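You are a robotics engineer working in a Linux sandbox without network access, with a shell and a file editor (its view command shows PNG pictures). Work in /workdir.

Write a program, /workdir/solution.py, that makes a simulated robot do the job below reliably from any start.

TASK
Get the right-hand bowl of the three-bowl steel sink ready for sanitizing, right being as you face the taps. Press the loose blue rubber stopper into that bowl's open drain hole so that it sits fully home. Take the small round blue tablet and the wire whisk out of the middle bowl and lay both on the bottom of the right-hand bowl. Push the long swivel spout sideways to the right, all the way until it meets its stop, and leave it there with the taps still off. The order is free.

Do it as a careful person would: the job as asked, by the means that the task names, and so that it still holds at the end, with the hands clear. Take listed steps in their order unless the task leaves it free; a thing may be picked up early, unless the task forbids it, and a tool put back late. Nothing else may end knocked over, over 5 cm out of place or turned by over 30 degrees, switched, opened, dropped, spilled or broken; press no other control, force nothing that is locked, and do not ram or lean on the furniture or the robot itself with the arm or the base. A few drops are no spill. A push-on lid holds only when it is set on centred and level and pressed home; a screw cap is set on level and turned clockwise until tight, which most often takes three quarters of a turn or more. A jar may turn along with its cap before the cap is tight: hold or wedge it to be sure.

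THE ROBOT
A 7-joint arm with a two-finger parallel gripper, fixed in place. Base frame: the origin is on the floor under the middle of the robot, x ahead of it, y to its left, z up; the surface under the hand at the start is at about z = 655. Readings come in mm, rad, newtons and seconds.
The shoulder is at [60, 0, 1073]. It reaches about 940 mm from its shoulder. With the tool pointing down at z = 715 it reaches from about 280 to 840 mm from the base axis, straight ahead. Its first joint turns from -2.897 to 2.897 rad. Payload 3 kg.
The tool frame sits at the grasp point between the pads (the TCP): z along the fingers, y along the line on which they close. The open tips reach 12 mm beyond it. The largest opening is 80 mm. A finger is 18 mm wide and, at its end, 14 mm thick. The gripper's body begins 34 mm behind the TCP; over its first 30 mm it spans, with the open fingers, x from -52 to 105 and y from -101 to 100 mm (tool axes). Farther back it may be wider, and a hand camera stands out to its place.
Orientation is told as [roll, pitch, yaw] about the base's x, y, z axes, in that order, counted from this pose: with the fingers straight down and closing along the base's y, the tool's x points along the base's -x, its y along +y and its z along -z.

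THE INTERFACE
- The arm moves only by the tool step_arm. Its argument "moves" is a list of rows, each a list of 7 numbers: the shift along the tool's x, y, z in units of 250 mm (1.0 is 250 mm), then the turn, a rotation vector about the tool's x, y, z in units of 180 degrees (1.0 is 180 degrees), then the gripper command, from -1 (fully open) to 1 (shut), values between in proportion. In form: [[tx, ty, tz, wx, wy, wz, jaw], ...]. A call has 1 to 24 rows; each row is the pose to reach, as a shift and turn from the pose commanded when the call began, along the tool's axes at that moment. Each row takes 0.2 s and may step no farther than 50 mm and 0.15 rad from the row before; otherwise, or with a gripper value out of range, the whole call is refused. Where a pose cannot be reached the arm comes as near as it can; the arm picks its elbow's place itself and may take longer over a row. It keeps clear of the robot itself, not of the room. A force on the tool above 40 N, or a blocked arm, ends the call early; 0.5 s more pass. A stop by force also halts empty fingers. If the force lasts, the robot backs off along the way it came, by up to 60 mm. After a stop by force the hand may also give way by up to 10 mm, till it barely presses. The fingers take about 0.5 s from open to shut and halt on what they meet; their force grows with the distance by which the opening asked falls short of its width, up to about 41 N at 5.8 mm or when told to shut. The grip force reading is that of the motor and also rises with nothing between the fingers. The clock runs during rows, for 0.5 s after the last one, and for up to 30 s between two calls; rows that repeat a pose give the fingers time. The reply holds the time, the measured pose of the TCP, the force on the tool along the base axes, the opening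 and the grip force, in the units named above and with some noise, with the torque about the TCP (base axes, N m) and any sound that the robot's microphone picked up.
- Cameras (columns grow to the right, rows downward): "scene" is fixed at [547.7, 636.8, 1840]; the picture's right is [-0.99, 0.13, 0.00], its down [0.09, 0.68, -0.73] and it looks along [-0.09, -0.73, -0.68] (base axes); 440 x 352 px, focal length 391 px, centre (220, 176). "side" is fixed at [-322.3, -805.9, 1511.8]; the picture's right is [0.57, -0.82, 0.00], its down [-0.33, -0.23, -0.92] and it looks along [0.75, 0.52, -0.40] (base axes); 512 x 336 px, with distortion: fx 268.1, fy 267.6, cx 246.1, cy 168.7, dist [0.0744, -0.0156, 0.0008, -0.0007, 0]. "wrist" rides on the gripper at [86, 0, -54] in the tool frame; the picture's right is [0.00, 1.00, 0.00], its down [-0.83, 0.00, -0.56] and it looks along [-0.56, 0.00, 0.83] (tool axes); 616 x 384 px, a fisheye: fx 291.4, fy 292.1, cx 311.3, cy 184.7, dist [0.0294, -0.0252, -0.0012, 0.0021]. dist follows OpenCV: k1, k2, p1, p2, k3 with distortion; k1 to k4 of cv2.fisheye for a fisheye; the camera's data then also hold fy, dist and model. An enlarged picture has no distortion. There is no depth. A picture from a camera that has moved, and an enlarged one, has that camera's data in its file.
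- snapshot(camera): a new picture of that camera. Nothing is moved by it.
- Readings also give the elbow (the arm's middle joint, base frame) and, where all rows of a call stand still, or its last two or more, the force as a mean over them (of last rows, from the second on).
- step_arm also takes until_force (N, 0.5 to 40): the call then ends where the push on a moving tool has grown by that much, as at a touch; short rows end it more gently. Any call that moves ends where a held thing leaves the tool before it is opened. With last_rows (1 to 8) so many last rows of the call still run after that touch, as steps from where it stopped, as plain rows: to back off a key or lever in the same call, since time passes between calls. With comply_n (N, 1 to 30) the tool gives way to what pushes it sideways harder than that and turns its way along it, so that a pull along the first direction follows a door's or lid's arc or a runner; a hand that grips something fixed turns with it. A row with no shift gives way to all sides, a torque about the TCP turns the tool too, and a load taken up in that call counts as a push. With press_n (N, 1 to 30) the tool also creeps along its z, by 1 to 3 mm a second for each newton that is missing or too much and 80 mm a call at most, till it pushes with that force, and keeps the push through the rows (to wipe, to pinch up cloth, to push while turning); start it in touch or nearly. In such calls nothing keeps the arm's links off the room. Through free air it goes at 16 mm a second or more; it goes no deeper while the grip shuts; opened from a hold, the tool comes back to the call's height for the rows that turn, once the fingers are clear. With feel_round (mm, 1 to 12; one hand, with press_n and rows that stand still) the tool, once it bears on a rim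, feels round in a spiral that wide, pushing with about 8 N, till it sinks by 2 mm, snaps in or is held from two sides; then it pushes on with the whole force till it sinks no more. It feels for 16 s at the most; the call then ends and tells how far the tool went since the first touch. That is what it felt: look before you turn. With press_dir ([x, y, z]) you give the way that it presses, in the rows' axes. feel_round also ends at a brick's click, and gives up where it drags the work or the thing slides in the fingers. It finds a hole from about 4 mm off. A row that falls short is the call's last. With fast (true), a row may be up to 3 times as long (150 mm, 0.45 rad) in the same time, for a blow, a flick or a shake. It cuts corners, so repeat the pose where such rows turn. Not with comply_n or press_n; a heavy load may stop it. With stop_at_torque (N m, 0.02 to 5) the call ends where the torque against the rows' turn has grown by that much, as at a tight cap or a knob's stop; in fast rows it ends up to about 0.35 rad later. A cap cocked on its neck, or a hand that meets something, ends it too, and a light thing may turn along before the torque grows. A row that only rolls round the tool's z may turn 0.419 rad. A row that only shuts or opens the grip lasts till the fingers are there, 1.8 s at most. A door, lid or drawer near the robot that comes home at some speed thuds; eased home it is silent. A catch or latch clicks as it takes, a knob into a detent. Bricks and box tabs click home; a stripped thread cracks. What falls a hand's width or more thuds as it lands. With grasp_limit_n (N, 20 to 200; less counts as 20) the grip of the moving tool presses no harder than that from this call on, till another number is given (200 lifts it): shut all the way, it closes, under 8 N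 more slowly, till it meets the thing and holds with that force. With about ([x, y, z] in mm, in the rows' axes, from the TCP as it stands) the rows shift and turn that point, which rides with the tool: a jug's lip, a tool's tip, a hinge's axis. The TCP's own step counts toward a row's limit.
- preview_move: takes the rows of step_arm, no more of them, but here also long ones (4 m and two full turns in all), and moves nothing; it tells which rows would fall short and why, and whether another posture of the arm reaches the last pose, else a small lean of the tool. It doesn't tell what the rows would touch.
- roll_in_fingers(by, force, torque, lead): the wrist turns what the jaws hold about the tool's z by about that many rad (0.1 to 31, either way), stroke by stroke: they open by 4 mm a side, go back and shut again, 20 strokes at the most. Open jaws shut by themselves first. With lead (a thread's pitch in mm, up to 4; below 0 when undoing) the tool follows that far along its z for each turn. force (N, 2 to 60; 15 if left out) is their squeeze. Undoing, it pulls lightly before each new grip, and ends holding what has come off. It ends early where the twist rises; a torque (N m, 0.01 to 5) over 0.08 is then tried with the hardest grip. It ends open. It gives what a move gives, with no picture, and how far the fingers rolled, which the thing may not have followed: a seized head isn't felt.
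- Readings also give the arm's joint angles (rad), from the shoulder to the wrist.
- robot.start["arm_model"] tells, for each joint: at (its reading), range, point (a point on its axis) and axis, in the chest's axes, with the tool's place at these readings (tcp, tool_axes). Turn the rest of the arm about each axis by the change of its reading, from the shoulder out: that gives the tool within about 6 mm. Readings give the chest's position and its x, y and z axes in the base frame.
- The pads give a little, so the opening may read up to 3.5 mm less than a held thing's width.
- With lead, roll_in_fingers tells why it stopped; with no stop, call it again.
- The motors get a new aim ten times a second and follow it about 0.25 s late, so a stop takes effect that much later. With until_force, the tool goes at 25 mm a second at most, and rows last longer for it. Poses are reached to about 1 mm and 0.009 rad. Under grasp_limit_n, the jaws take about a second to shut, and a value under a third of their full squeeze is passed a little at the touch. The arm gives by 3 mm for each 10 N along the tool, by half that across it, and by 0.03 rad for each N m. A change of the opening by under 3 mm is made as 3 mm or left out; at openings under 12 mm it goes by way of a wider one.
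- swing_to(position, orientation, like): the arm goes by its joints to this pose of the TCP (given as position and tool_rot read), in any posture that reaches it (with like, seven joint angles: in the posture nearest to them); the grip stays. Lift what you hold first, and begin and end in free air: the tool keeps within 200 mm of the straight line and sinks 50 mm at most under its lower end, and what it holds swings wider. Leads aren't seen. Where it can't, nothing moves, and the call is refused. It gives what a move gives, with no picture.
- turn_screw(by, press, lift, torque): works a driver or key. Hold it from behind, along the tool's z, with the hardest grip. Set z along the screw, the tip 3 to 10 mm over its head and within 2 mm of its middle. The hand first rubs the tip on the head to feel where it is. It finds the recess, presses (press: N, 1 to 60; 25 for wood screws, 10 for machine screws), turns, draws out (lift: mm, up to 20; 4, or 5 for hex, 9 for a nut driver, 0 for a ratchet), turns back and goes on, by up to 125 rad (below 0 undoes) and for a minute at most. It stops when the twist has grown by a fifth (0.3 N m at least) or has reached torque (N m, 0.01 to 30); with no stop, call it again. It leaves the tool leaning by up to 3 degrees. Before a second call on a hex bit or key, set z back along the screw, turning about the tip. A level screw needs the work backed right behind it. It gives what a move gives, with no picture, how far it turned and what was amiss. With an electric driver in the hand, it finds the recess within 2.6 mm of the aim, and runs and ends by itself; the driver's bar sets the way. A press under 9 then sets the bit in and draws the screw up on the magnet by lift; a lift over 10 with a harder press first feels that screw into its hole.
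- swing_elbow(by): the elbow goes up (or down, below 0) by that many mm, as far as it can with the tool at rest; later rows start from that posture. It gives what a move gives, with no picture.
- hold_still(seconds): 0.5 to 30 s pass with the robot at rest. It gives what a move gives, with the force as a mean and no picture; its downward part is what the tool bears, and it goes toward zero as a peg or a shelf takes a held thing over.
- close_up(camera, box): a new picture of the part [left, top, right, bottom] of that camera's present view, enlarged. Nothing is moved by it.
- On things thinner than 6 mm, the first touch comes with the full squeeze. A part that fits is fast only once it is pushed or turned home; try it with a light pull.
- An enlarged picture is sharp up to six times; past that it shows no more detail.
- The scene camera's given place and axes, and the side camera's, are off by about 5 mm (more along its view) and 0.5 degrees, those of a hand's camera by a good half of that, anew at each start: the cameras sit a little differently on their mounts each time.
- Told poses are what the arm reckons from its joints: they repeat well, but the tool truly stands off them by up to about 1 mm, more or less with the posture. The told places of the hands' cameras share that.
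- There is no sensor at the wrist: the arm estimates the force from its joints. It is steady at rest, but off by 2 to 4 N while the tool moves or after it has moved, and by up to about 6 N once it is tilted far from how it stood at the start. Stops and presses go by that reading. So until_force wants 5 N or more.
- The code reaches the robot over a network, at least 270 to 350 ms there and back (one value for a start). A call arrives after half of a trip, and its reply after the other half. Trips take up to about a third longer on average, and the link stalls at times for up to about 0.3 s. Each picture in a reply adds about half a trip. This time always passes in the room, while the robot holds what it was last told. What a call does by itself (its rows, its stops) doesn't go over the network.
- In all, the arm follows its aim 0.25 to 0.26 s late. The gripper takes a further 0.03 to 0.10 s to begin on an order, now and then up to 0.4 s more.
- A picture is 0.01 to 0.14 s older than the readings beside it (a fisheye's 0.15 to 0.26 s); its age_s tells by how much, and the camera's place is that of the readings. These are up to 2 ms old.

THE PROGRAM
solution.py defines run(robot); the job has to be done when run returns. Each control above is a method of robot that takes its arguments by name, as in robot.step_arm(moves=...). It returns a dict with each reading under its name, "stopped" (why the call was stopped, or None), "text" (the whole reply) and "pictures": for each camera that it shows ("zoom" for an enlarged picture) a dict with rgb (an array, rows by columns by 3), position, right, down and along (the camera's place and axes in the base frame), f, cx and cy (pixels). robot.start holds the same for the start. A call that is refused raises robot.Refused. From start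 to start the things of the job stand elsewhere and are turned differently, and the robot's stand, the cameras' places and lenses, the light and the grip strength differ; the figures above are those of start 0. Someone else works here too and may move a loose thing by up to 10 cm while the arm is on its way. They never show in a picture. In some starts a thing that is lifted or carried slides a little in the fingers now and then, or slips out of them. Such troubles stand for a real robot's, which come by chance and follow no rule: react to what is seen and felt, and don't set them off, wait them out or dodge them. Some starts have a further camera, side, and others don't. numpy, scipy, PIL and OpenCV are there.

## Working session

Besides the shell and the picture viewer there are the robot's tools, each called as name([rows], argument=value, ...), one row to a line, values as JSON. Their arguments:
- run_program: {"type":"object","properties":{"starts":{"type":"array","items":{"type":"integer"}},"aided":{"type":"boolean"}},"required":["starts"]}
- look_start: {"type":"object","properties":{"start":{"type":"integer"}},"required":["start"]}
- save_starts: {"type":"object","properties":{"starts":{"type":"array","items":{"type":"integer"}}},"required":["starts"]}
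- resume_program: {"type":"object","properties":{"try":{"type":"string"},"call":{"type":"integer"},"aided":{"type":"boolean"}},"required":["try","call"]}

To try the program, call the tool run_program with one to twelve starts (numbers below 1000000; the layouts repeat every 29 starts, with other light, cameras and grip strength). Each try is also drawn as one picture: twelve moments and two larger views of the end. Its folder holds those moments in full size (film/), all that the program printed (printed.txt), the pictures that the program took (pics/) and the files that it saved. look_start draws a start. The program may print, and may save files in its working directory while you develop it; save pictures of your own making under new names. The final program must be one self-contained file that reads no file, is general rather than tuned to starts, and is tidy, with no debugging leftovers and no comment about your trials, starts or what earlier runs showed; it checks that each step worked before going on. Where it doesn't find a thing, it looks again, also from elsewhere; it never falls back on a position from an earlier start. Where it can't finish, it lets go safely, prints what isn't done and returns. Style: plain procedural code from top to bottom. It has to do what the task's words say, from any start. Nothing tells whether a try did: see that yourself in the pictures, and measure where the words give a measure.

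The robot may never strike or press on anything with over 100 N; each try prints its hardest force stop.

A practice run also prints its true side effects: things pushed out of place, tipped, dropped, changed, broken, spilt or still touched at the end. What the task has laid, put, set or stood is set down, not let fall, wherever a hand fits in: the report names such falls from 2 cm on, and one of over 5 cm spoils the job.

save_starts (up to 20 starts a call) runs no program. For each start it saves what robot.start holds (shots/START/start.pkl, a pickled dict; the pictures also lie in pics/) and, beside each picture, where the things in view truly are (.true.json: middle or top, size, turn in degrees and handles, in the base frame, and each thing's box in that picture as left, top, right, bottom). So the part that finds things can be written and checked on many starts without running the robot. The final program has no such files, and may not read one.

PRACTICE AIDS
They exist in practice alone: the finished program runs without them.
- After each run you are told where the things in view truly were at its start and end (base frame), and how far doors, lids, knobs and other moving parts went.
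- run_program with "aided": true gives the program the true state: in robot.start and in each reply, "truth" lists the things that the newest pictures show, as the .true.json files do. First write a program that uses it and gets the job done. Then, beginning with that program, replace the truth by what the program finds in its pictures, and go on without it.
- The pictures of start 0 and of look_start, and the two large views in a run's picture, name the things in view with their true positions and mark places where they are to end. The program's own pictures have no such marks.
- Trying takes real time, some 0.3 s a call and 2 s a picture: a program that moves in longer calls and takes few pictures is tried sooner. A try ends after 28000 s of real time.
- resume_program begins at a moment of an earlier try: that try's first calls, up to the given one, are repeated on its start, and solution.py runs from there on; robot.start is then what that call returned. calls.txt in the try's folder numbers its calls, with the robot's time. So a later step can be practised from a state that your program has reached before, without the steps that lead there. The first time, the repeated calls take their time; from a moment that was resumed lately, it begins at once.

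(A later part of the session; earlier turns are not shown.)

```bash
cd /workdir && ls && cat build.sh && wc -l src/*.py && cat src/a_head.py src/b_arm.py src/c_move.py
```

```text
arm.py
base.py
build.sh
cam.py
devjob.py
devlib.py
dump.py
ex1.py
ex2.py
ex3.py
feas.py
final.py
geo1.py
geo2.py
geo3.py
geo4.py
geo5.py
geo6.py
geo7.py
mont.py
pics
runs
shots
solution.py
src
src_v10
start0
t1.py
t2.py
t3.py
t_all.py
t_bias.py
t_fine.py
t_plan.py
t_sink.py
t_view.py
v
cd /workdir
cat src/a_head.py src/b_arm.py src/c_move.py src/d_see.py src/e_find.py src/f_work.py src/g_run.py > final.py
if [ "$1" = dev ]; then cat final.py src/z_dev.py > solution.py; else cp final.py solution.py; fi
python3 -c "import ast;ast.parse(open('solution.py').read())"; python3 -m pyflakes final.py 2>/dev/null; wc -l final.py
   77 src/a_head.py
  182 src/b_arm.py
  154 src/c_move.py
  101 src/d_see.py
  310 src/e_find.py
  317 src/f_work.py
   71 src/g_run.py
    2 src/x_lim.py
   29 src/x_plug.py
   57 src/z_aided.py
   64 src/z_dev.py
 1364 total
"""Ready the right-hand bowl of a three-bowl sink for sanitizing.

The sink is found in the pictures, and all work is done in its own frame: the origin is on the
room's floor under the right-hand drain, u points to the taps, v to the left and z up (mm, rad).
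Every move is first played through on a model of the arm and of the sink with its fittings.
"""
from types import SimpleNamespace

import cv2
import numpy as np
from scipy.optimize import least_squares
from scipy.spatial.transform import Rotation

# The sink.
BOTTOM, GRATE, RIM = 655.0, 639.0, 892.0
HALF = np.array([245.0, 219.0])
RIGHT, MIDDLE, LEFT = np.array([[0.0, 0.0], [0.0, 462.0], [0.0, 924.0]])
PIVOT = np.array([232.0, 450.0])
SPOUT = np.array([[0.0, 1010.0], [0.0, 1076.0], [188.0, 1181.0], [322.0, 1186.0], [336.0, 1140.0]])
SPOUT_TRAVEL = np.radians([54.0, -50.0])
BOXES = np.array([
    [[-315, -305, 0], [-245, 1230, 892]],       # front wall
    [[-315, -305, 0], [-276, 1230, 936]],       # front roll
    [[-315, -305, 0], [280, -219, 892]],        # right wall
    [[-315, -305, 0], [280, -255, 936]],        # right roll
    [[-245, 219, 0], [245, 243, 892]],          # divider
    [[-245, 681, 0], [245, 705, 892]],          # divider
    [[245, -305, 0], [400, 1230, 892]],         # back wall
    [[270, -305, 0], [400, 1230, 1120]],        # backsplash
    [[355, -900, 0], [900, 1500, 2500]],        # wall behind
    [[-800, -900, 0], [400, -370, 2500]],       # wall to the right
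    [[208, 280, 980], [280, 620, 1075]],        # taps
    [[130, -380, 1170], [360, -175, 1600]],     # presoak dispenser
    [[125, -260, 1055], [280, -175, 1180]],     # its hose
    [[130, 830, 770], [360, 960, 1600]],        # soap dispenser and its tubes
    [[-425, -120, 0], [-380, -72, 1190]],       # mop handle
], float)

# The loose things.
TABLET_RADIUS, TABLET_HEIGHT = 11.5, 11.0
PLUG_RADIUS, PLUG_DISC, PLUG_HEIGHT, KNOB_RADIUS, KNOB_EDGE = 41.0, 11.0, 52.0, 14.0, 49.0
HANDLE_END = -19.0
# Along the whisk from its middle: distance, height of its axis as it lies, and radius.
WHISK = np.array([[-134, 11, 10], [-40, 16, 10], [0, 19, 10], [40, 22, 21], [80, 26, 28], [118, 27, 26]], float)
# Along the whisk from its middle: distance and half the width of its outline.
WHISK_OUTLINE = np.array([[-133, 10.5], [-22, 10.5], [-17, 5], [0, 7], [20, 11], [60, 21], [80, 24.5], [98, 26],
                          [120, 23], [135, 14], [144, 0]])

# The arm: link offsets and twists, the sense and zero of each joint, and balls that cover its links.
LINKS = [(0, 0, 0), (0, 0, -1), (0, 316, 1), (82.5, 0, 1), (-82.5, 384, -1), (0, 0, 1), (88, 0, 1)]
SENSE = np.array([1, 1, 1, -1, 1, -1, 1.0])
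ZERO = np.array([0, 0, 0, 0, 0, np.pi, np.pi / 4])
FLANGE_TO_TCP = 207.0
STRAIGHT_ELBOW = 0.467
CHAINS = [
    (1, (0, -80, 0), (0, -170, 0), 60, 2), (2, (0, 0, -110), (30, 0, -50), 58, 2),
    (2, (82, 20, 0), (82, 60, 0), 55, 2), (3, (0, 0, 20), (0, 0, 60), 55, 2),
    (3, (-50, 50, 15), (-82, 100, 0), 58, 2), (4, (0, 0, -250), (0, 0, -215), 58, 2),
    (4, (0, 30, -190), (0, 55, -165), 48, 2), (4, (16, 82, -135), (16, 100, -45), 27, 4),
    (4, (-16, 82, -135), (-16, 100, -45), 27, 4), (4, (0, 40, 0), (0, 82, 0), 52, 3),
    (5, (0, 0, -5), (0, 0, 12), 50, 2), (5, (45, 0, 15), (45, 20, 15), 45, 2),
    (5, (88, -20, 0), (88, 45, 0), 46, 3), (6, (0, 0, 60), (0, 0, 80), 45, 2),
    (6, (28, 28, 80), (52, 52, 82), 29, 2), (7, (0, -73, -90), (0, 73, -90), 30, 5),
    (7, (0, -78, -57), (0, 78, -57), 22, 5), (7, (10, -93, -42), (10, 93, -42), 8, 2),
    (7, (-10, -93, -42), (-10, 93, -42), 8, 2), (7, (-50, -10, -47), (-50, -10, -79), 2, 2),
    (7, (-50, 10, -47), (-50, 10, -79), 2, 2), (7, (96, -11, -50), (108, -11, -68), 1, 2),
    (7, (96, 11, -50), (108, 11, -68), 1, 2), (7, (93, 0, -66), (93, 0, -66), 16, 1),
    (7, (40, 0, -88), (64, 0, -79), 10, 2)]
BALLS = np.array([(link, *p, r) for link, a, b, r, n in CHAINS for p in np.linspace(a, b, n)])
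BALL_LINK = BALLS[:, 0].astype(int)
FINGER = np.array([[0, 7, 4, 11], [0, 13, -12, 12], [0, 18, -27, 12]], float)
TIP, PAD_MIDDLE, PAD_HALF_WIDTH, FINGER_THICKNESS, WIDE = 12.0, 4.0, 9.0, 14.0, 80.0
DOWN = np.diag([-1.0, 1.0, -1.0])
UP = np.array([0.0, 0.0, 1.0])
CAMERA_AT = np.array([86.0, 0.0, -54.0])
CAMERA_TILT = 0.593
HOVER = 1000.0


# ---------------------------------------------------------------- arm model

def turn(axis, angle):
    """Rotation matrices about x, y or z (0, 1, 2) for any array of angles."""
    vectors = np.multiply.outer(np.asarray(angle, float), np.eye(3)[axis])
    return Rotation.from_rotvec(vectors.reshape(-1, 3)).as_matrix().reshape(vectors.shape + (3,))


def turn_between(start, end):
    """Rotation vectors that take the axes `start` to the axes `end`."""
    change = end @ np.swapaxes(start, -1, -2)
    return Rotation.from_matrix(change.reshape(-1, 3, 3)).as_rotvec().reshape(change.shape[:-1])


def link_frames(job, q):
    """Axes and origins of the seven links and of the tool, for any array of postures."""
    angle = q * SENSE + ZERO
    x, y, z = (np.broadcast_to(row, q.shape[:-1] + (3,)) for row in job.axes)
    p = (job.shoulder - job.origin) @ job.axes
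    axes, points = [], []
    for i, (a, d, twist) in enumerate(LINKS):
        if twist:
            y, z = twist * z, -twist * y
        p = p + a * x + d * z
        c, s = np.cos(angle[..., i, None]), np.sin(angle[..., i, None])
        x, y = c * x + s * y, c * y - s * x
        axes.append(np.stack([x, y, z], -1))
        points.append(p)
    axes.append(np.stack([(y - x) / 2 ** 0.5, -(x + y) / 2 ** 0.5, z], -1))
    points.append(p + FLANGE_TO_TCP * z)
    return np.stack(axes, -3), np.stack(points, -2)


def solve_joints(job, q, position, axes, rounds):
    """Least joint motion from q to the tool poses, as the arm itself does it; also the miss in mm."""
    for step in range(rounds + 1):
        frames, points = link_frames(job, q)
        error = np.concatenate([(position - points[..., 7, :]) / 300, turn_between(frames[..., 7, :, :], axes)], -1)
        if step == rounds:
            return q, 300 * np.linalg.norm(error, axis=-1)
        spin = frames[..., :7, :, 2] * SENSE[:, None]
        effect = np.concatenate([np.cross(spin, points[..., 7:, :] - points[..., :7, :]) / 300, spin], -1)
        gram = np.swapaxes(effect, -1, -2) @ effect + 1e-4 * np.eye(6)
        change = (effect @ np.linalg.solve(gram, error[..., None]))[..., 0]
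        q = q + change / np.maximum(1, np.abs(change).max(-1, keepdims=True) / 0.4)


def spout_points(angle, count=40):
    """Points along the spout's tube, swung by `angle` from straight ahead toward the left."""
    length = np.r_[0, np.cumsum(np.linalg.norm(np.diff(SPOUT, axis=0), axis=1))]
    reach, z = (np.interp(np.linspace(0, length[-1], count), length, column) for column in SPOUT.T)
    return np.c_[PIVOT[0] - reach * np.cos(angle), PIVOT[1] + reach * np.sin(angle), z]


def finger_balls(opening):
    one = FINGER + [0, opening / 2, 0, 0]
    return np.concatenate([one, one * [1, -1, 1, 1]])


def gap_between(centres, radii, others):
    """Smallest gap between balls that move and fixed balls (rows of x, y, z, radius)."""
    squares = (centres ** 2).sum(-1)[..., None] - 2 * centres @ others[:, :3].T + (others[:, :3] ** 2).sum(-1)
    return (np.sqrt(np.maximum(squares, 0)) - others[:, 3] - radii[..., None]).min((-1, -2))


def clearance(job, q, riders, things=None, spout=None):
    """Smallest gap in mm between the arm and its surroundings; nearness of a joint's end counts too.

    `riders` are balls in the tool frame (fingers, what they hold), which may touch the bowl's bottom.
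    `things` are fixed balls to keep off, and `spout` takes the place of the spout's balls.
    """
    frames, points = link_frames(job, q)
    body = points[..., BALL_LINK, :] + (frames[..., BALL_LINK, :, :] @ BALLS[:, 1:4, None])[..., 0]
    ridden = points[..., 7:, :] + riders[..., :3] @ np.swapaxes(frames[..., 7, :, :], -1, -2)
    centres = np.concatenate([body, ridden], -2)
    radii = np.concatenate([np.broadcast_to(BALLS[:, 4], body.shape[:-1]),
                            np.broadcast_to(riders[..., 3], ridden.shape[:-1])], -1)
    gaps = [(body[..., 2] - BALLS[:, 4] - BOTTOM).min(-1) + 4]
    for low, high in BOXES:
        out = np.maximum(low - centres, centres - high)
        distance = np.sqrt((np.maximum(out, 0) ** 2).sum(-1)) + np.minimum(out.max(-1), 0)
        gaps.append((distance - radii).min(-1))
    if spout is None:
        tube = np.concatenate([spout_points(angle, 24) for angle in job.spout])
        gaps.append(gap_between(centres, radii, np.c_[tube, np.full(len(tube), 22.0)]))
    else:
        gaps.append(gap_between(body, radii[..., :len(BALLS)], spout))
    if things is not None and len(things):
        gaps.append(gap_between(centres, radii, things) + 6)
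    shoulder = (job.shoulder - job.origin) @ job.axes
    column = np.array([[*(shoulder - drop * UP), 115] for drop in range(0, 350, 70)])
    far = np.r_[BALL_LINK >= 5, np.ones(ridden.shape[-2], bool)]
    gaps.append(gap_between(centres[..., far, :], radii[..., far], column))
    hand, forearm = np.r_[BALL_LINK == 7, np.ones(ridden.shape[-2], bool)], np.flatnonzero(BALL_LINK == 4)[:-3]
    apart = np.linalg.norm(centres[..., hand, None, :] - body[..., None, forearm, :], axis=-1)
    gaps.append((apart - radii[..., hand, None] - BALLS[forearm, 4]).min((-1, -2)) - 5)
    gaps.append(200 * np.minimum(q - job.limits[:, 0], job.limits[:, 1] - q).min(-1))
    bend = q[..., 3] - STRAIGHT_ELBOW
    gaps.append(200 * bend * np.abs(bend))
    return np.min(gaps, axis=0)


def postures(job, position, axes):
    """One posture for each tool pose, with the elbow swung at random; also whether it gets there."""
    count = len(position)
    reach = (position - FLANGE_TO_TCP * axes[:, :, 2]) @ job.axes.T + job.origin - job.shoulder
    swing = job.random.normal(0, 0.45, count)
    q = np.tile([0.0, 0.3, 0.0, 1.7, 0.0, 1.1, 0.0], (count, 1))
    q[:, 0] = np.arctan2(reach[:, 1], reach[:, 0]) - swing
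    q[:, 2] = swing
    spin = np.swapaxes(link_frames(job, q)[0][:, 7], 1, 2) @ axes
    q[:, 6] = np.arctan2(spin[:, 1, 0] - spin[:, 0, 1], spin[:, 0, 0] + spin[:, 1, 1])
    q, miss = solve_joints(job, q, position, axes, 14)
    middle = job.limits.mean(1)
    return (q - middle + np.pi) % (2 * np.pi) - np.pi + middle, miss < 0.5


def awkwardness(job, q):
    """Cost, in mm of clearance, of an elbow swung sideways or a wrist near its straight line."""
    points = link_frames(job, q)[1]
    across = np.cross(points[..., 4, :] - points[..., 0, :], UP)
    across /= np.linalg.norm(across, axis=-1, keepdims=True)
    sideways = ((points[..., 3, :] - points[..., 0, :]) * across).sum(-1)
    return np.abs(sideways) / 40 + 3 * np.maximum(np.abs(q[..., 4]) - 1.0, 0)


def best_poses(job, family, low, high, things=None, spout=None, enough=30.0, keep=30):
    """Search a family of tool poses for those with most room and least cost.

    family(numbers) gives the positions, axes, riders and costs for rows of numbers between low and high.
    """
    low, high = np.array(low, float), np.array(high, float)
    numbers = job.random.uniform(low, high, (900, len(low)))
    q, pool = None, None
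    for spread in (0.06, 0.03, 0.015, None):
        position, axes, riders, cost = family(numbers)
        if q is None:
            q, reached = postures(job, position, axes)
        else:
            q, miss = solve_joints(job, q, position, axes, 5)
            reached = miss < 0.5
        room = np.where(reached, clearance(job, q, riders, things, spout), -999)
        cost = cost + awkwardness(job, q)
        new = [numbers, q, room, cost]
        pool = new if pool is None else [np.concatenate(pair) for pair in zip(pool, new)]
        order = np.argsort(pool[3] - np.minimum(pool[2], enough))
        chosen = []
        for i in order[:600]:
            if len(chosen) < keep and (np.abs(pool[1][chosen] - pool[1][i]).max(-1, initial=0) > 0.15).all():
                chosen.append(i)
        pool = [part[chosen] for part in pool]
        if spread:
            numbers, q = np.repeat(pool[0], 14, 0), np.repeat(pool[1], 14, 0)
            numbers = np.clip(numbers + job.random.normal(0, spread, numbers.shape) * (high - low), low, high)
            q = q + job.random.normal(0, 2.5 * spread, q.shape)
    position, axes, riders, _ = family(pool[0])
    riders = np.broadcast_to(riders, (len(position),) + riders.shape[-2:])
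    return SimpleNamespace(numbers=pool[0], q=pool[1], room=pool[2], cost=pool[3],
                           position=position, axes=axes, riders=riders)


def between(start, end, count):
    """`count` poses on the straight way from one (position, axes) to another, the first left out."""
    spin = turn_between(start[1], end[1])
    poses = []
    for part in np.linspace(0, 1, count + 1)[1:]:
        change = Rotation.from_rotvec((part * spin).reshape(-1, 3)).as_matrix().reshape(spin.shape + (3,))
        poses.append((start[0] + part * (end[0] - start[0]), change @ start[1]))
    return poses


def rehearse(job, q, poses, riders, things=None, spout=None):
    """Follow tool poses on the model; gives the last posture and the least clearance on the way."""
    room = np.inf
    for position, axes in poses:
        before = q
        q, miss = solve_joints(job, q, position, axes, 3)
        smooth = (miss < 1) & (np.abs(q - before).max(-1) < 0.5)
        room = np.minimum(room, np.where(smooth, clearance(job, q, riders, things, spout), -999))
    return q, room


# ---------------------------------------------------------------- moving

class Setback(Exception):
    """A step did not go as planned; the caller backs out and looks again."""


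def note(job, reply):
    """Keep the readings of a move, with the tool's pose in the sink's frame."""
    if reply is not job.reply:
        job.reply, job.looked = reply, None
    job.q = np.array(reply["joint angles"], float)
    job.position = (np.array(reply["position"]) - job.origin) @ job.axes
    job.tool = job.axes.T @ Rotation.from_euler("xyz", reply["tool_rot"]).as_matrix() @ DOWN
    return reply


def step_through(job, poses, **options):
    """Send tool poses as rows, in as many calls as it takes; False if a call was cut short."""
    for first in range(0, len(poses), 24):
        rows = [[*((position - job.position) @ job.tool / 250), *(turn_between(job.tool, axes) @ job.tool / np.pi),
                 1 - 2 * job.opening / WIDE] for position, axes in poses[first:first + 24]]
        reply = note(job, job.robot.step_arm(moves=np.round(rows, 6).tolist(), **options))
        if reply["stopped"] or np.linalg.norm(poses[first:first + 24][-1][0] - job.position) > 15:
            return False
    return True


def poses_along(start, corners, pace):
    """Poses at most `pace` mm apart on the straight ways from `start` through the corner poses."""
    poses = []
    for corner in corners:
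        length = max(np.linalg.norm(corner[0] - start[0]), 300 * np.linalg.norm(turn_between(start[1], corner[1])))
        poses += between(start, corner, max(1, int(np.ceil(length / pace))))
        start = corner
    return poses


def move(job, corners, pace=28.0, **options):
    """Go straight through the corner poses, `pace` mm to a row; False if it was cut short."""
    return step_through(job, poses_along((job.position, job.tool), corners, pace), **options)


def set_fingers(job, opening, **options):
    """Open or shut the fingers where the tool stands; gives the opening that they reach."""
    job.opening = opening
    step_through(job, [(job.position, job.tool)] * 3, **options)
    return job.reply["opening"]


def riders_now(job):
    return np.concatenate([finger_balls(job.reply["opening"]), job.load])


def travel(job, target):
    """Swing by the joints to a posture above the sink, by way of another one if that gives more room."""
    riders = riders_now(job)

    def room_between(a, b):
        part = np.linspace(0, 1, 25)[:, None, None]
        return clearance(job, a + part * (b - a), riders).min(0)

    def above_sink(n):
        return n[:, :3], turn(2, n[:, 3]) @ turn(1, n[:, 4]) @ DOWN, riders, 10 * np.abs(n[:, 4])

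    route = [target]
    wanted = min(30, clearance(job, np.array([job.q, target]), riders).min() - 3)
    direct = room_between(job.q[None], target[None])[0]
    if direct < wanted:
        stops = best_poses(job, above_sink, [-260, 0, HOVER, -4, -0.3], [0, 520, 1300, 4, 0.3], enough=45, keep=40).q
        stops = np.concatenate([stops, (job.q + target) / 2 + job.random.normal(0, 0.2, (120, 7))])
        room = np.minimum(room_between(job.q[None], stops), room_between(stops, target[None]))
        length = np.linalg.norm(stops - job.q, axis=1) + np.linalg.norm(stops - target, axis=1)
        best = np.argmax(np.minimum(room, wanted) - 2 * length)
        if max(room[best], direct) < min(8, wanted):
            raise Setback("no clear way above the sink")
        if room[best] > direct:
            route.insert(0, stops[best])
    for goal in route:
        start = job.q
        points = link_frames(job, np.linspace(start, goal, 10))[1][:, 7]
        length = np.linalg.norm(np.diff(points, axis=0), axis=1).sum()
        count = int(max(length / 350, np.abs(goal - start).max() / 2.0)) + 1
        for q in np.linspace(start, goal, count + 1)[1:]:
            frames, points = link_frames(job, q)
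            angles = Rotation.from_matrix(job.axes @ frames[7] @ DOWN).as_euler("xyz")
            reply = job.robot.swing_to(position=(job.axes @ points[7] + job.origin).tolist(),
                                       orientation=angles.tolist(), like=q.tolist())
            if note(job, reply)["stopped"] or np.linalg.norm(link_frames(job, job.q)[1] - points, axis=1).max() > 50:
                raise Setback(f"a swing fell short ({reply['stopped']})")


def plan_way(job, goals, things=None, lift=70.0, variants=10):
    """Choose one of the goal poses and a way from it up out of its bowl.

    Gives the goal, the corner poses from the goal upward, the posture at the top and the room on the way.
    """
    pick = np.repeat(np.arange(len(goals.q)), variants)
    start, riders = (goals.position[pick], goals.axes[pick]), goals.riders[pick]
    free = np.array([-70.0, 0.0, 0.0]) + np.where(start[0][:, 1:2] > MIDDLE[1] / 2, [0, MIDDLE[1] - 40, 0], [0, 30, 0])
    inward = (free - start[0]) * [1, 1, 0]
    upright = turn_between(start[1], Rotation.from_rotvec(np.cross(UP, start[1][:, :, 2])).as_matrix() @ start[1])
    shift, level, higher = job.random.uniform(0, 1, (3, len(pick), 1)) * (np.arange(len(pick)) % variants > 0)[:, None]
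    corners = [start, (start[0] + lift * UP, start[1])]
    for height, part in ((np.maximum(850, start[0][:, 2:] + lift), 0.7), (HOVER + 60 * higher, 1.0)):
        position = start[0] * [1, 1, 0] + part * shift * inward + np.maximum(height, corners[1][0][:, 2:]) * UP
        corners.append((position, Rotation.from_rotvec(part * level * upright).as_matrix() @ start[1]))
    q, low = rehearse(job, goals.q[pick], between(corners[0], corners[1], 3), riders, things)
    q, high = rehearse(job, q, between(corners[1], corners[2], 6) + between(corners[2], corners[3], 7), riders, things)
    low = np.minimum(low, goals.room[pick])
    score = np.minimum(np.minimum(low, high), 30) + 0.4 * np.minimum(high, 35) - goals.cost[pick] - shift[:, 0] - level[:, 0]
    best = int(np.argmax(score))
    return SimpleNamespace(corners=[(p[best], axes[best]) for p, axes in corners], top=q[best], q=goals.q[pick[best]],
                           numbers=goals.numbers[pick[best]], riders=riders[best], room=min(low[best], high[best]),
                           high_room=high[best], things=things)


def hand_axes(yaw, pitch, roll=0.0):
    return turn(2, yaw) @ turn(0, roll) @ turn(1, pitch) @ DOWN


def way_to_drain(job, opening, things=None, yaw=None):
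    """A way down to where the finger tips touch the knob of a stopper that is home in the right-hand drain."""
    def family(n):
        axes = hand_axes(n[:, 0], n[:, 1])
        tips = np.array([*RIGHT, GRATE + PLUG_HEIGHT]) + PAD_HALF_WIDTH * np.tanh(20 * n[:, 1:2]) * axes[:, :, 0]
        cost = 60 * np.abs(n[:, 1]) + (0 if yaw is None else 20 * (1 - np.cos(n[:, 0] - yaw)))
        return tips - TIP * axes[:, :, 2], axes, finger_balls(opening), cost
    return plan_way(job, best_poses(job, family, [-4, -0.6], [4, 0.6], things, enough=20), things)


def go_down(job, way, opening=None):
    """Travel to the top of a planned way and follow it down to the corner just above its goal."""
    if way.room < 3:
        raise Setback("no room for the hand there")
    travel(job, way.top)
    if opening is not None:
        job.opening = opening
    guard = {} if way.high_room > 18 else {"until_force": 12}
    if not move(job, way.corners[:0:-1], **guard):
        raise Setback(f"stopped on the way down ({job.reply['stopped']})")


def go_up(job, lift=70.0):
    """Rise out of the bowl from where the tool stands, with whatever it holds."""
    if job.position[2] > HOVER - 25:
        return
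    here = SimpleNamespace(q=job.q[None], position=job.position[None], axes=job.tool[None], numbers=np.zeros((1, 1)),
                           riders=riders_now(job)[None], room=np.array([30.0]), cost=np.zeros(1))
    way = plan_way(job, here, lift=lift, variants=60)
    guard = {} if way.high_room > 18 else {"until_force": 15}
    if not (move(job, way.corners[1:2], pace=12) and move(job, way.corners[2:], pace=22, **guard)):
        raise Setback(f"stopped on the way up ({job.reply['stopped']})")
```

```bash
cd /workdir && cat src/f_work.py
```

```text
# ---------------------------------------------------------------- the things as obstacles

def plug_balls(centre, foot):
    rim = np.c_[centre + 32 * heading(np.arange(8) * np.pi / 4), np.full((8, 2), [foot + 6, 10])]
    return np.concatenate([rim, [[*centre, foot + 26, 8], [*centre, foot + 38, 18]]])


def whisk_balls(whisk):
    along, height, radius = (np.interp(np.linspace(WHISK[0, 0], WHISK[-1, 0], 14), WHISK[:, 0], c) for c in WHISK.T)
    return np.c_[whisk.centre + along[:, None] * heading(whisk.angle), BOTTOM + height, radius]


def obstacles(job, but):
    """Balls for all that lies in the bowls, save the thing named; of a whisk so named, the wires still count."""
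    balls = [plug_balls(MIDDLE, GRATE)]
    if job.plug is not None and but != "plug":
        balls.append(plug_balls(job.plug.centre, job.plug.foot))
    if job.tablet is not None and but != "tablet":
        balls.append([[*job.tablet.centre, BOTTOM + 2, 13]])
    if job.whisk is not None:
        balls.append(whisk_balls(job.whisk)[9 if but == "whisk" else 0:])
    return np.concatenate(balls)


def in_tool_frame(job, balls):
    return np.c_[(balls[:, :3] - job.position) @ job.tool, balls[:, 3]]


# ---------------------------------------------------------------- taking and setting down

def tip_drop(axes, opening):
    """How far the lowest corner of the fingers lies below the TCP."""
    return np.abs(axes[..., 2, :]) @ np.array([PAD_HALF_WIDTH, opening / 2 + FINGER_THICKNESS, TIP])


def plug_grips(job):
    def family(n):
        axes = hand_axes(n[:, 0], n[:, 1])
        position = np.array([*job.plug.centre, job.plug.foot + PLUG_HEIGHT - 7]) - PAD_MIDDLE * axes[:, :, 2]
        return position, axes, finger_balls(56), 25 * np.abs(n[:, 1])
    return best_poses(job, family, [-4, -0.7], [4, 0.7], obstacles(job, "plug"))


def tablet_grips(job):
    def family(n):
        axes = hand_axes(n[:, 0], n[:, 1])
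        position = np.array([*job.tablet.centre, 0]) - (TIP - 2) * axes[:, :, 2] + 5 * np.sin(n[:, 1:2]) * axes[:, :, 0]
        position[:, 2] = BOTTOM + 1.2 + tip_drop(axes, 0)
        return position, axes, finger_balls(44), 25 * np.abs(n[:, 1])
    return best_poses(job, family, [-4, -0.6], [4, 0.6], obstacles(job, "tablet"))


def whisk_grips(job):
    def family(n):
        axes = hand_axes(job.whisk.angle + np.pi * (n[:, 0] > 0), n[:, 1], n[:, 2])
        middle = np.c_[job.whisk.centre + n[:, 3:4] * heading(job.whisk.angle), BOTTOM + np.interp(n[:, 3], *WHISK.T[:2])]
        position = middle - PAD_MIDDLE * axes[:, :, 2]
        position[:, 2] = np.maximum(position[:, 2], BOTTOM + 1.5 + tip_drop(axes, 44))
        return position, axes, finger_balls(44), 25 * np.abs(n[:, 1]) + 50 * np.abs(n[:, 2]) + np.abs(n[:, 3] + 55) / 3
    return best_poses(job, family, [-1, -0.5, -0.2, -100], [1, 0.5, 0.2, -47], obstacles(job, "whisk"))


def come_over(job, name, way, opening):
    """Go down to just above a thing and look at it again; gives the goal, set right by what is seen.

    Where a close look has just failed and the thing still shows at the same place from above, that place counts.
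    """
    go_down(job, way, opening)
    planned = getattr(job, name)
    confirmed = job.doubted is not None and np.linalg.norm(job.doubted - planned.centre) < 8
    seen = planned if confirmed else look_closely(job, name)
    job.doubted = planned.centre
    if seen is None:
        raise Setback(f"the {name} does not show from close by")
    spin = turn(2, (seen.angle - planned.angle + np.pi) % (2 * np.pi) - np.pi)
    position = np.array([*seen.centre, 0]) + spin @ (way.corners[0][0] - [*planned.centre, 0])
    goal = position, spin @ way.corners[0][1]
    poses = poses_along((job.position, job.tool), [(position + 35 * UP, goal[1]), goal], 20)
    room = rehearse(job, job.q, poses, way.riders, way.things)[1]
    if np.linalg.norm(position - way.corners[0][0]) > 25 or room < min(8, way.room - 5):
        raise Setback(f"the {name} has moved")
    setattr(job, name, seen)
    job.doubted = None
    return goal


def lower(job, position, axes):
    """Ease down to a pose; a touch is taken for arrival when it comes within 3 mm of it."""
    touched = not (move(job, [(position + 35 * UP, axes)], pace=12, until_force=10)
                   and move(job, [(position, axes)], pace=3, until_force=7))
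    if job.position[2] > position[2] + 3:
        raise Setback("met something on the way down")
    if touched:
        move(job, [(job.position + 1.5 * UP, job.tool)])


def take(job, name, way, opening, widths, force):
    """Go down to a thing, shut the fingers on it and check by their opening that they have it."""
    lower(job, *come_over(job, name, way, opening))
    job.taken = SimpleNamespace(way=way, opening=opening, height=job.position[2])
    width = set_fingers(job, 0.0, grasp_limit_n=force)
    if not widths[0] < width < widths[1]:
        raise Setback(f"the fingers missed the {name} (opening {width:.0f} mm)")


def check_hold(job, name):
    if job.reply["opening"] < 6:
        raise Setback(f"the {name} slipped out")


def let_go(job):
    set_fingers(job, job.taken.opening)
    job.load, job.taken = np.zeros((0, 4)), None


def back_out(job):
    """After a setback: set down what is still held, open the fingers and rise out of the bowl."""
    if job.taken is not None:
        if job.reply["opening"] >= 6:
            if job.position[2] > RIM:
                go_down(job, job.taken.way)
            move(job, [(np.array([*job.position[:2], job.taken.height]), job.tool)], pace=4, until_force=8)
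        let_go(job)
    go_up(job)


def plan_rest(job, name):
    """A way to a free place on the right-hand bowl's bottom for what the hand has just gripped there."""
    height, held, riders = job.position[2], job.tool, np.concatenate([finger_balls(44), job.load])

    def family(n):
        cost = np.abs(np.hypot(*n[:, :2].T) - 110) / 30
        return np.c_[n[:, :2], np.full(len(n), height)], turn(2, n[:, 2]) @ held, riders, cost

    things = np.concatenate([obstacles(job, name), [[*RIGHT, GRATE, 55]]])
    return plan_way(job, best_poses(job, family, [-170, -150, -4], [170, 150, 4], things), things)


def carry_over(job, name):
    """Lift what the hand has gripped over the divider and set it down in the right-hand bowl."""
    way = plan_rest(job, name)
    if way.room < 8:
        raise Setback(f"no free place for the {name}")
    setattr(job, name, None)
    go_up(job)
    check_hold(job, name)
    go_down(job, way)
    check_hold(job, name)
    position, axes = way.corners[0]
    move(job, [(position + 25 * UP, axes)], pace=10, until_force=7)
    check_hold(job, name)
    move(job, [(position - 0.3 * UP, axes)], pace=2.5, until_force=7)
    check_hold(job, name)
    let_go(job)
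    job.laid.add(name)


def drag_tablet(job):
    """Draw the tablet away from a wall under the tips of the shut fingers."""
    centre, things = job.tablet.centre, obstacles(job, "tablet")
    inward = (bowl_of(job.tablet) - centre) * (np.abs(bowl_of(job.tablet) - centre) > HALF - 110)
    if not inward.any():
        raise Setback("no room for the hand at the tablet")
    inward = np.array([*inward, 0]) / np.linalg.norm(inward)

    def family(n):
        axes = hand_axes(n[:, 0], n[:, 1])
        tips = np.array([*centre, BOTTOM + TABLET_HEIGHT]) + 2 * inward
        edge = PAD_HALF_WIDTH * np.tanh(20 * n[:, 1:2]) * axes[:, :, 0]
        return tips + edge - TIP * axes[:, :, 2], axes, finger_balls(0) - [0, 0, 0, 3], 10 * np.abs(n[:, 1])

    way = plan_way(job, best_poses(job, family, [-4, -0.8], [4, 0.8], things, enough=20), things)
    position, axes = way.corners[0]
    go_down(job, way, 0.0)
    lower(job, position + 2 * UP, axes)
    job.tablet = None
    move(job, [(position - 2 * UP, axes)], pace=1.5, until_force=8)
    move(job, [(position - 2 * UP + 55 * inward, axes)], pace=3, until_force=15)


def move_tablet(job):
    way = plan_way(job, tablet_grips(job), obstacles(job, "tablet"))
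    if way.room < 6:
        return drag_tablet(job)
    take(job, "tablet", way, 44, (6, 27), 25)
    job.load = in_tool_frame(job, np.array([[*job.tablet.centre, BOTTOM + 5, TABLET_RADIUS]]))
    carry_over(job, "tablet")


def rake_whisk(job):
    """Draw the whisk away from a wall with the shut fingers set behind it."""
    whisk, job.whisk = job.whisk, None
    along, bowl, things = heading(whisk.angle), bowl_of(whisk), obstacles(job, "whisk")
    across = np.array([-along[1], along[0]])
    across *= np.sign(across @ (bowl - whisk.centre))
    hand = np.concatenate([finger_balls(0), BALLS[BALL_LINK == 7, 1:]])

    def family(n):
        axes = hand_axes(n[:, 0], n[:, 1])
        tips = whisk.centre + n[:, 2:3] * along - n[:, 3:4] * across
        position = np.c_[tips - TIP * axes[:, :2, 2], BOTTOM + 5 + tip_drop(axes, 0)]
        gap = gap_between(position[:, None] + hand[:, :3] @ axes.transpose(0, 2, 1), hand[:, 3], whisk_balls(whisk))
        cost = 10 * np.abs(n[:, 1]) + np.abs(n[:, 2] + 45) / 8 + n[:, 3] / 10 + 3 * np.maximum(3 - gap, 0)
        return position, axes, finger_balls(0), cost

    way = plan_way(job, best_poses(job, family, [-4, -0.65, -120, 17], [4, 0.65, 40, 50], things, enough=20), things)
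    position, axes = way.corners[0]
    go_down(job, way, 0.0)
    lower(job, position, axes)
    draw = np.clip(across @ (bowl - whisk.centre) + way.numbers[3] - 70, 35, 100)
    move(job, [(position + draw * np.array([*across, 0]), axes)], pace=5, until_force=8)
    move(job, [(job.position - 4 * np.array([*across, 0]), job.tool)])


def move_whisk(job):
    way = plan_way(job, whisk_grips(job), obstacles(job, "whisk"))
    if way.room < 10:
        return rake_whisk(job)
    take(job, "whisk", way, 44, (12, 25), 200)
    job.load = in_tool_frame(job, whisk_balls(job.whisk))
    carry_over(job, "whisk")


def place_plug(job):
    """Take the stopper by its knob, carry it over the bottom, and lower and press it into the drain."""
    things = obstacles(job, "plug")
    take(job, "plug", plan_way(job, plug_grips(job), things), 56, (14, 31), 200)
    job.load = in_tool_frame(job, plug_balls(job.plug.centre, job.plug.foot))
    knob, depth = np.array([*job.plug.centre, job.plug.foot - GRATE]), BOTTOM - job.plug.foot
    job.plug = None
    angle, lift = (x.ravel() for x in np.meshgrid(np.linspace(-2, 2, 21), [15, 70]))
    raised = job.position + (depth + lift)[:, None] * UP, np.tile(job.tool, (len(lift), 1, 1))
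    home = turn(2, angle) @ (job.position - knob) + [*RIGHT, 0], turn(2, angle) @ job.tool
    over = np.c_[home[0][:, :2], raised[0][:, 2]], home[1]
    poses = [raised] + between(raised, over, 12) + between(over, home, 3)
    room = rehearse(job, np.tile(job.q, (len(lift), 1)), poses, riders_now(job), things)[1]
    best = np.argmax(np.minimum(room, 25) - 3 * np.abs(angle) - lift / 6)
    if room[best] < 3:
        raise Setback("no clear way to the drain")
    position, axes = home[0][best], home[1][best]
    if not move(job, [(raised[0][best], job.tool), (over[0][best], axes), (position + 28 * UP, axes)], pace=12):
        raise Setback(f"stopped on the way to the drain ({job.reply['stopped']})")
    check_hold(job, "plug")
    move(job, [(position + 3 * UP, axes)], pace=2.5, until_force=8)
    move(job, [(job.position - 12 * UP, axes)], pace=0.8, until_force=20)
    let_go(job)


def press_plug(job):
    """Press on the knob with the shut fingers; True if they come down freely to its height when it is home."""
    way = way_to_drain(job, 0.0, obstacles(job, "plug"))
    go_down(job, way, 0.0)
    position, axes = way.corners[0]
    for _ in range(2):
        move(job, [(position + 22 * UP, axes)], pace=12)
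        free = move(job, [(position, axes)], pace=2, until_force=7)
        move(job, [(position - 5 * UP, axes)], pace=1, until_force=30)
        if free:
            return True
    return False


# ---------------------------------------------------------------- the spout

def plan_push(job):
    """A posture above the spout's left side, and the tool's pose beside its level stretch for any angle and lift."""
    first = job.spout[0] + 0.15

    def pose(n, angle, lift=0.0):
        axes = turn(2, (first - angle) * n[..., 3]) @ hand_axes(n[..., 0], n[..., 1])
        tips = [*PIVOT, SPOUT[3, 1] - 14 + lift] + n[..., 2:3] * [-np.cos(angle), np.sin(angle), 0]
        return tips - TIP * axes[..., 2], axes

    def tube(angle):
        return np.c_[spout_points(min(angle - 0.08, job.spout[0])), np.full(40, 6.0)]

    def family(n):
        return *pose(n, first, 60), finger_balls(0), 25 * np.abs(n[:, 1]) + np.abs(n[:, 2] - 265) / 5

    goals = best_poses(job, family, [-4, -0.9, 230, 0], [4, 0.9, 305, 1], spout=tube(first), enough=20, keep=80)
    q, room = goals.q, goals.room
    for angle, lift in [(first, 30)] + [(angle, 0) for angle in np.linspace(first, SPOUT_TRAVEL[1], 22)]:
        q, gap = rehearse(job, q, [pose(goals.numbers, angle, lift)], finger_balls(0), spout=tube(angle))
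        room = np.minimum(room, gap)
    best = np.argmax(np.minimum(room, 20) - goals.cost - awkwardness(job, q))
    if room[best] < 5:
        raise Setback("no room to push the spout")
    job.score = goals.numbers[best].round(2), room[best]
    return goals.q[best], lambda angle, lift=0.0: pose(goals.numbers[best], angle, lift)


def push_spout(job):
    """Push the spout with the side of the shut fingers, round to the right until it goes no farther."""
    def angle_now():
        tips = job.position + TIP * job.tool[:, 2]
        return np.arctan2(tips[1] - PIVOT[1], PIVOT[0] - tips[0])

    top, pose = plan_push(job)
    first, last = job.spout[0] + 0.15, SPOUT_TRAVEL[1]
    go_up(job)
    set_fingers(job, 0.0)
    travel(job, top)
    if not move(job, [pose(first, 60), pose(first)], pace=5, until_force=8):
        raise Setback("met something beside the spout")
    job.spout = list(np.linspace(last, job.spout[0], 12))
    if step_through(job, [pose(angle) for angle in np.arange(first, last + 0.22, -0.02)[1:]]):
        drag, extra = np.hypot(*job.reply["ft_force"][:2]), 0.0
        for _ in range(4):
            before = angle_now()
            poses = [pose(angle) for angle in np.arange(before, last - 0.02, -0.005)[1:]]
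            if step_through(job, poses, until_force=min(10 + extra, 36)) or before - angle_now() < 0.006:
                break
            extra = drag
    back = angle_now() + 0.06
    move(job, [pose(back), pose(back, 60)], pace=10)
```

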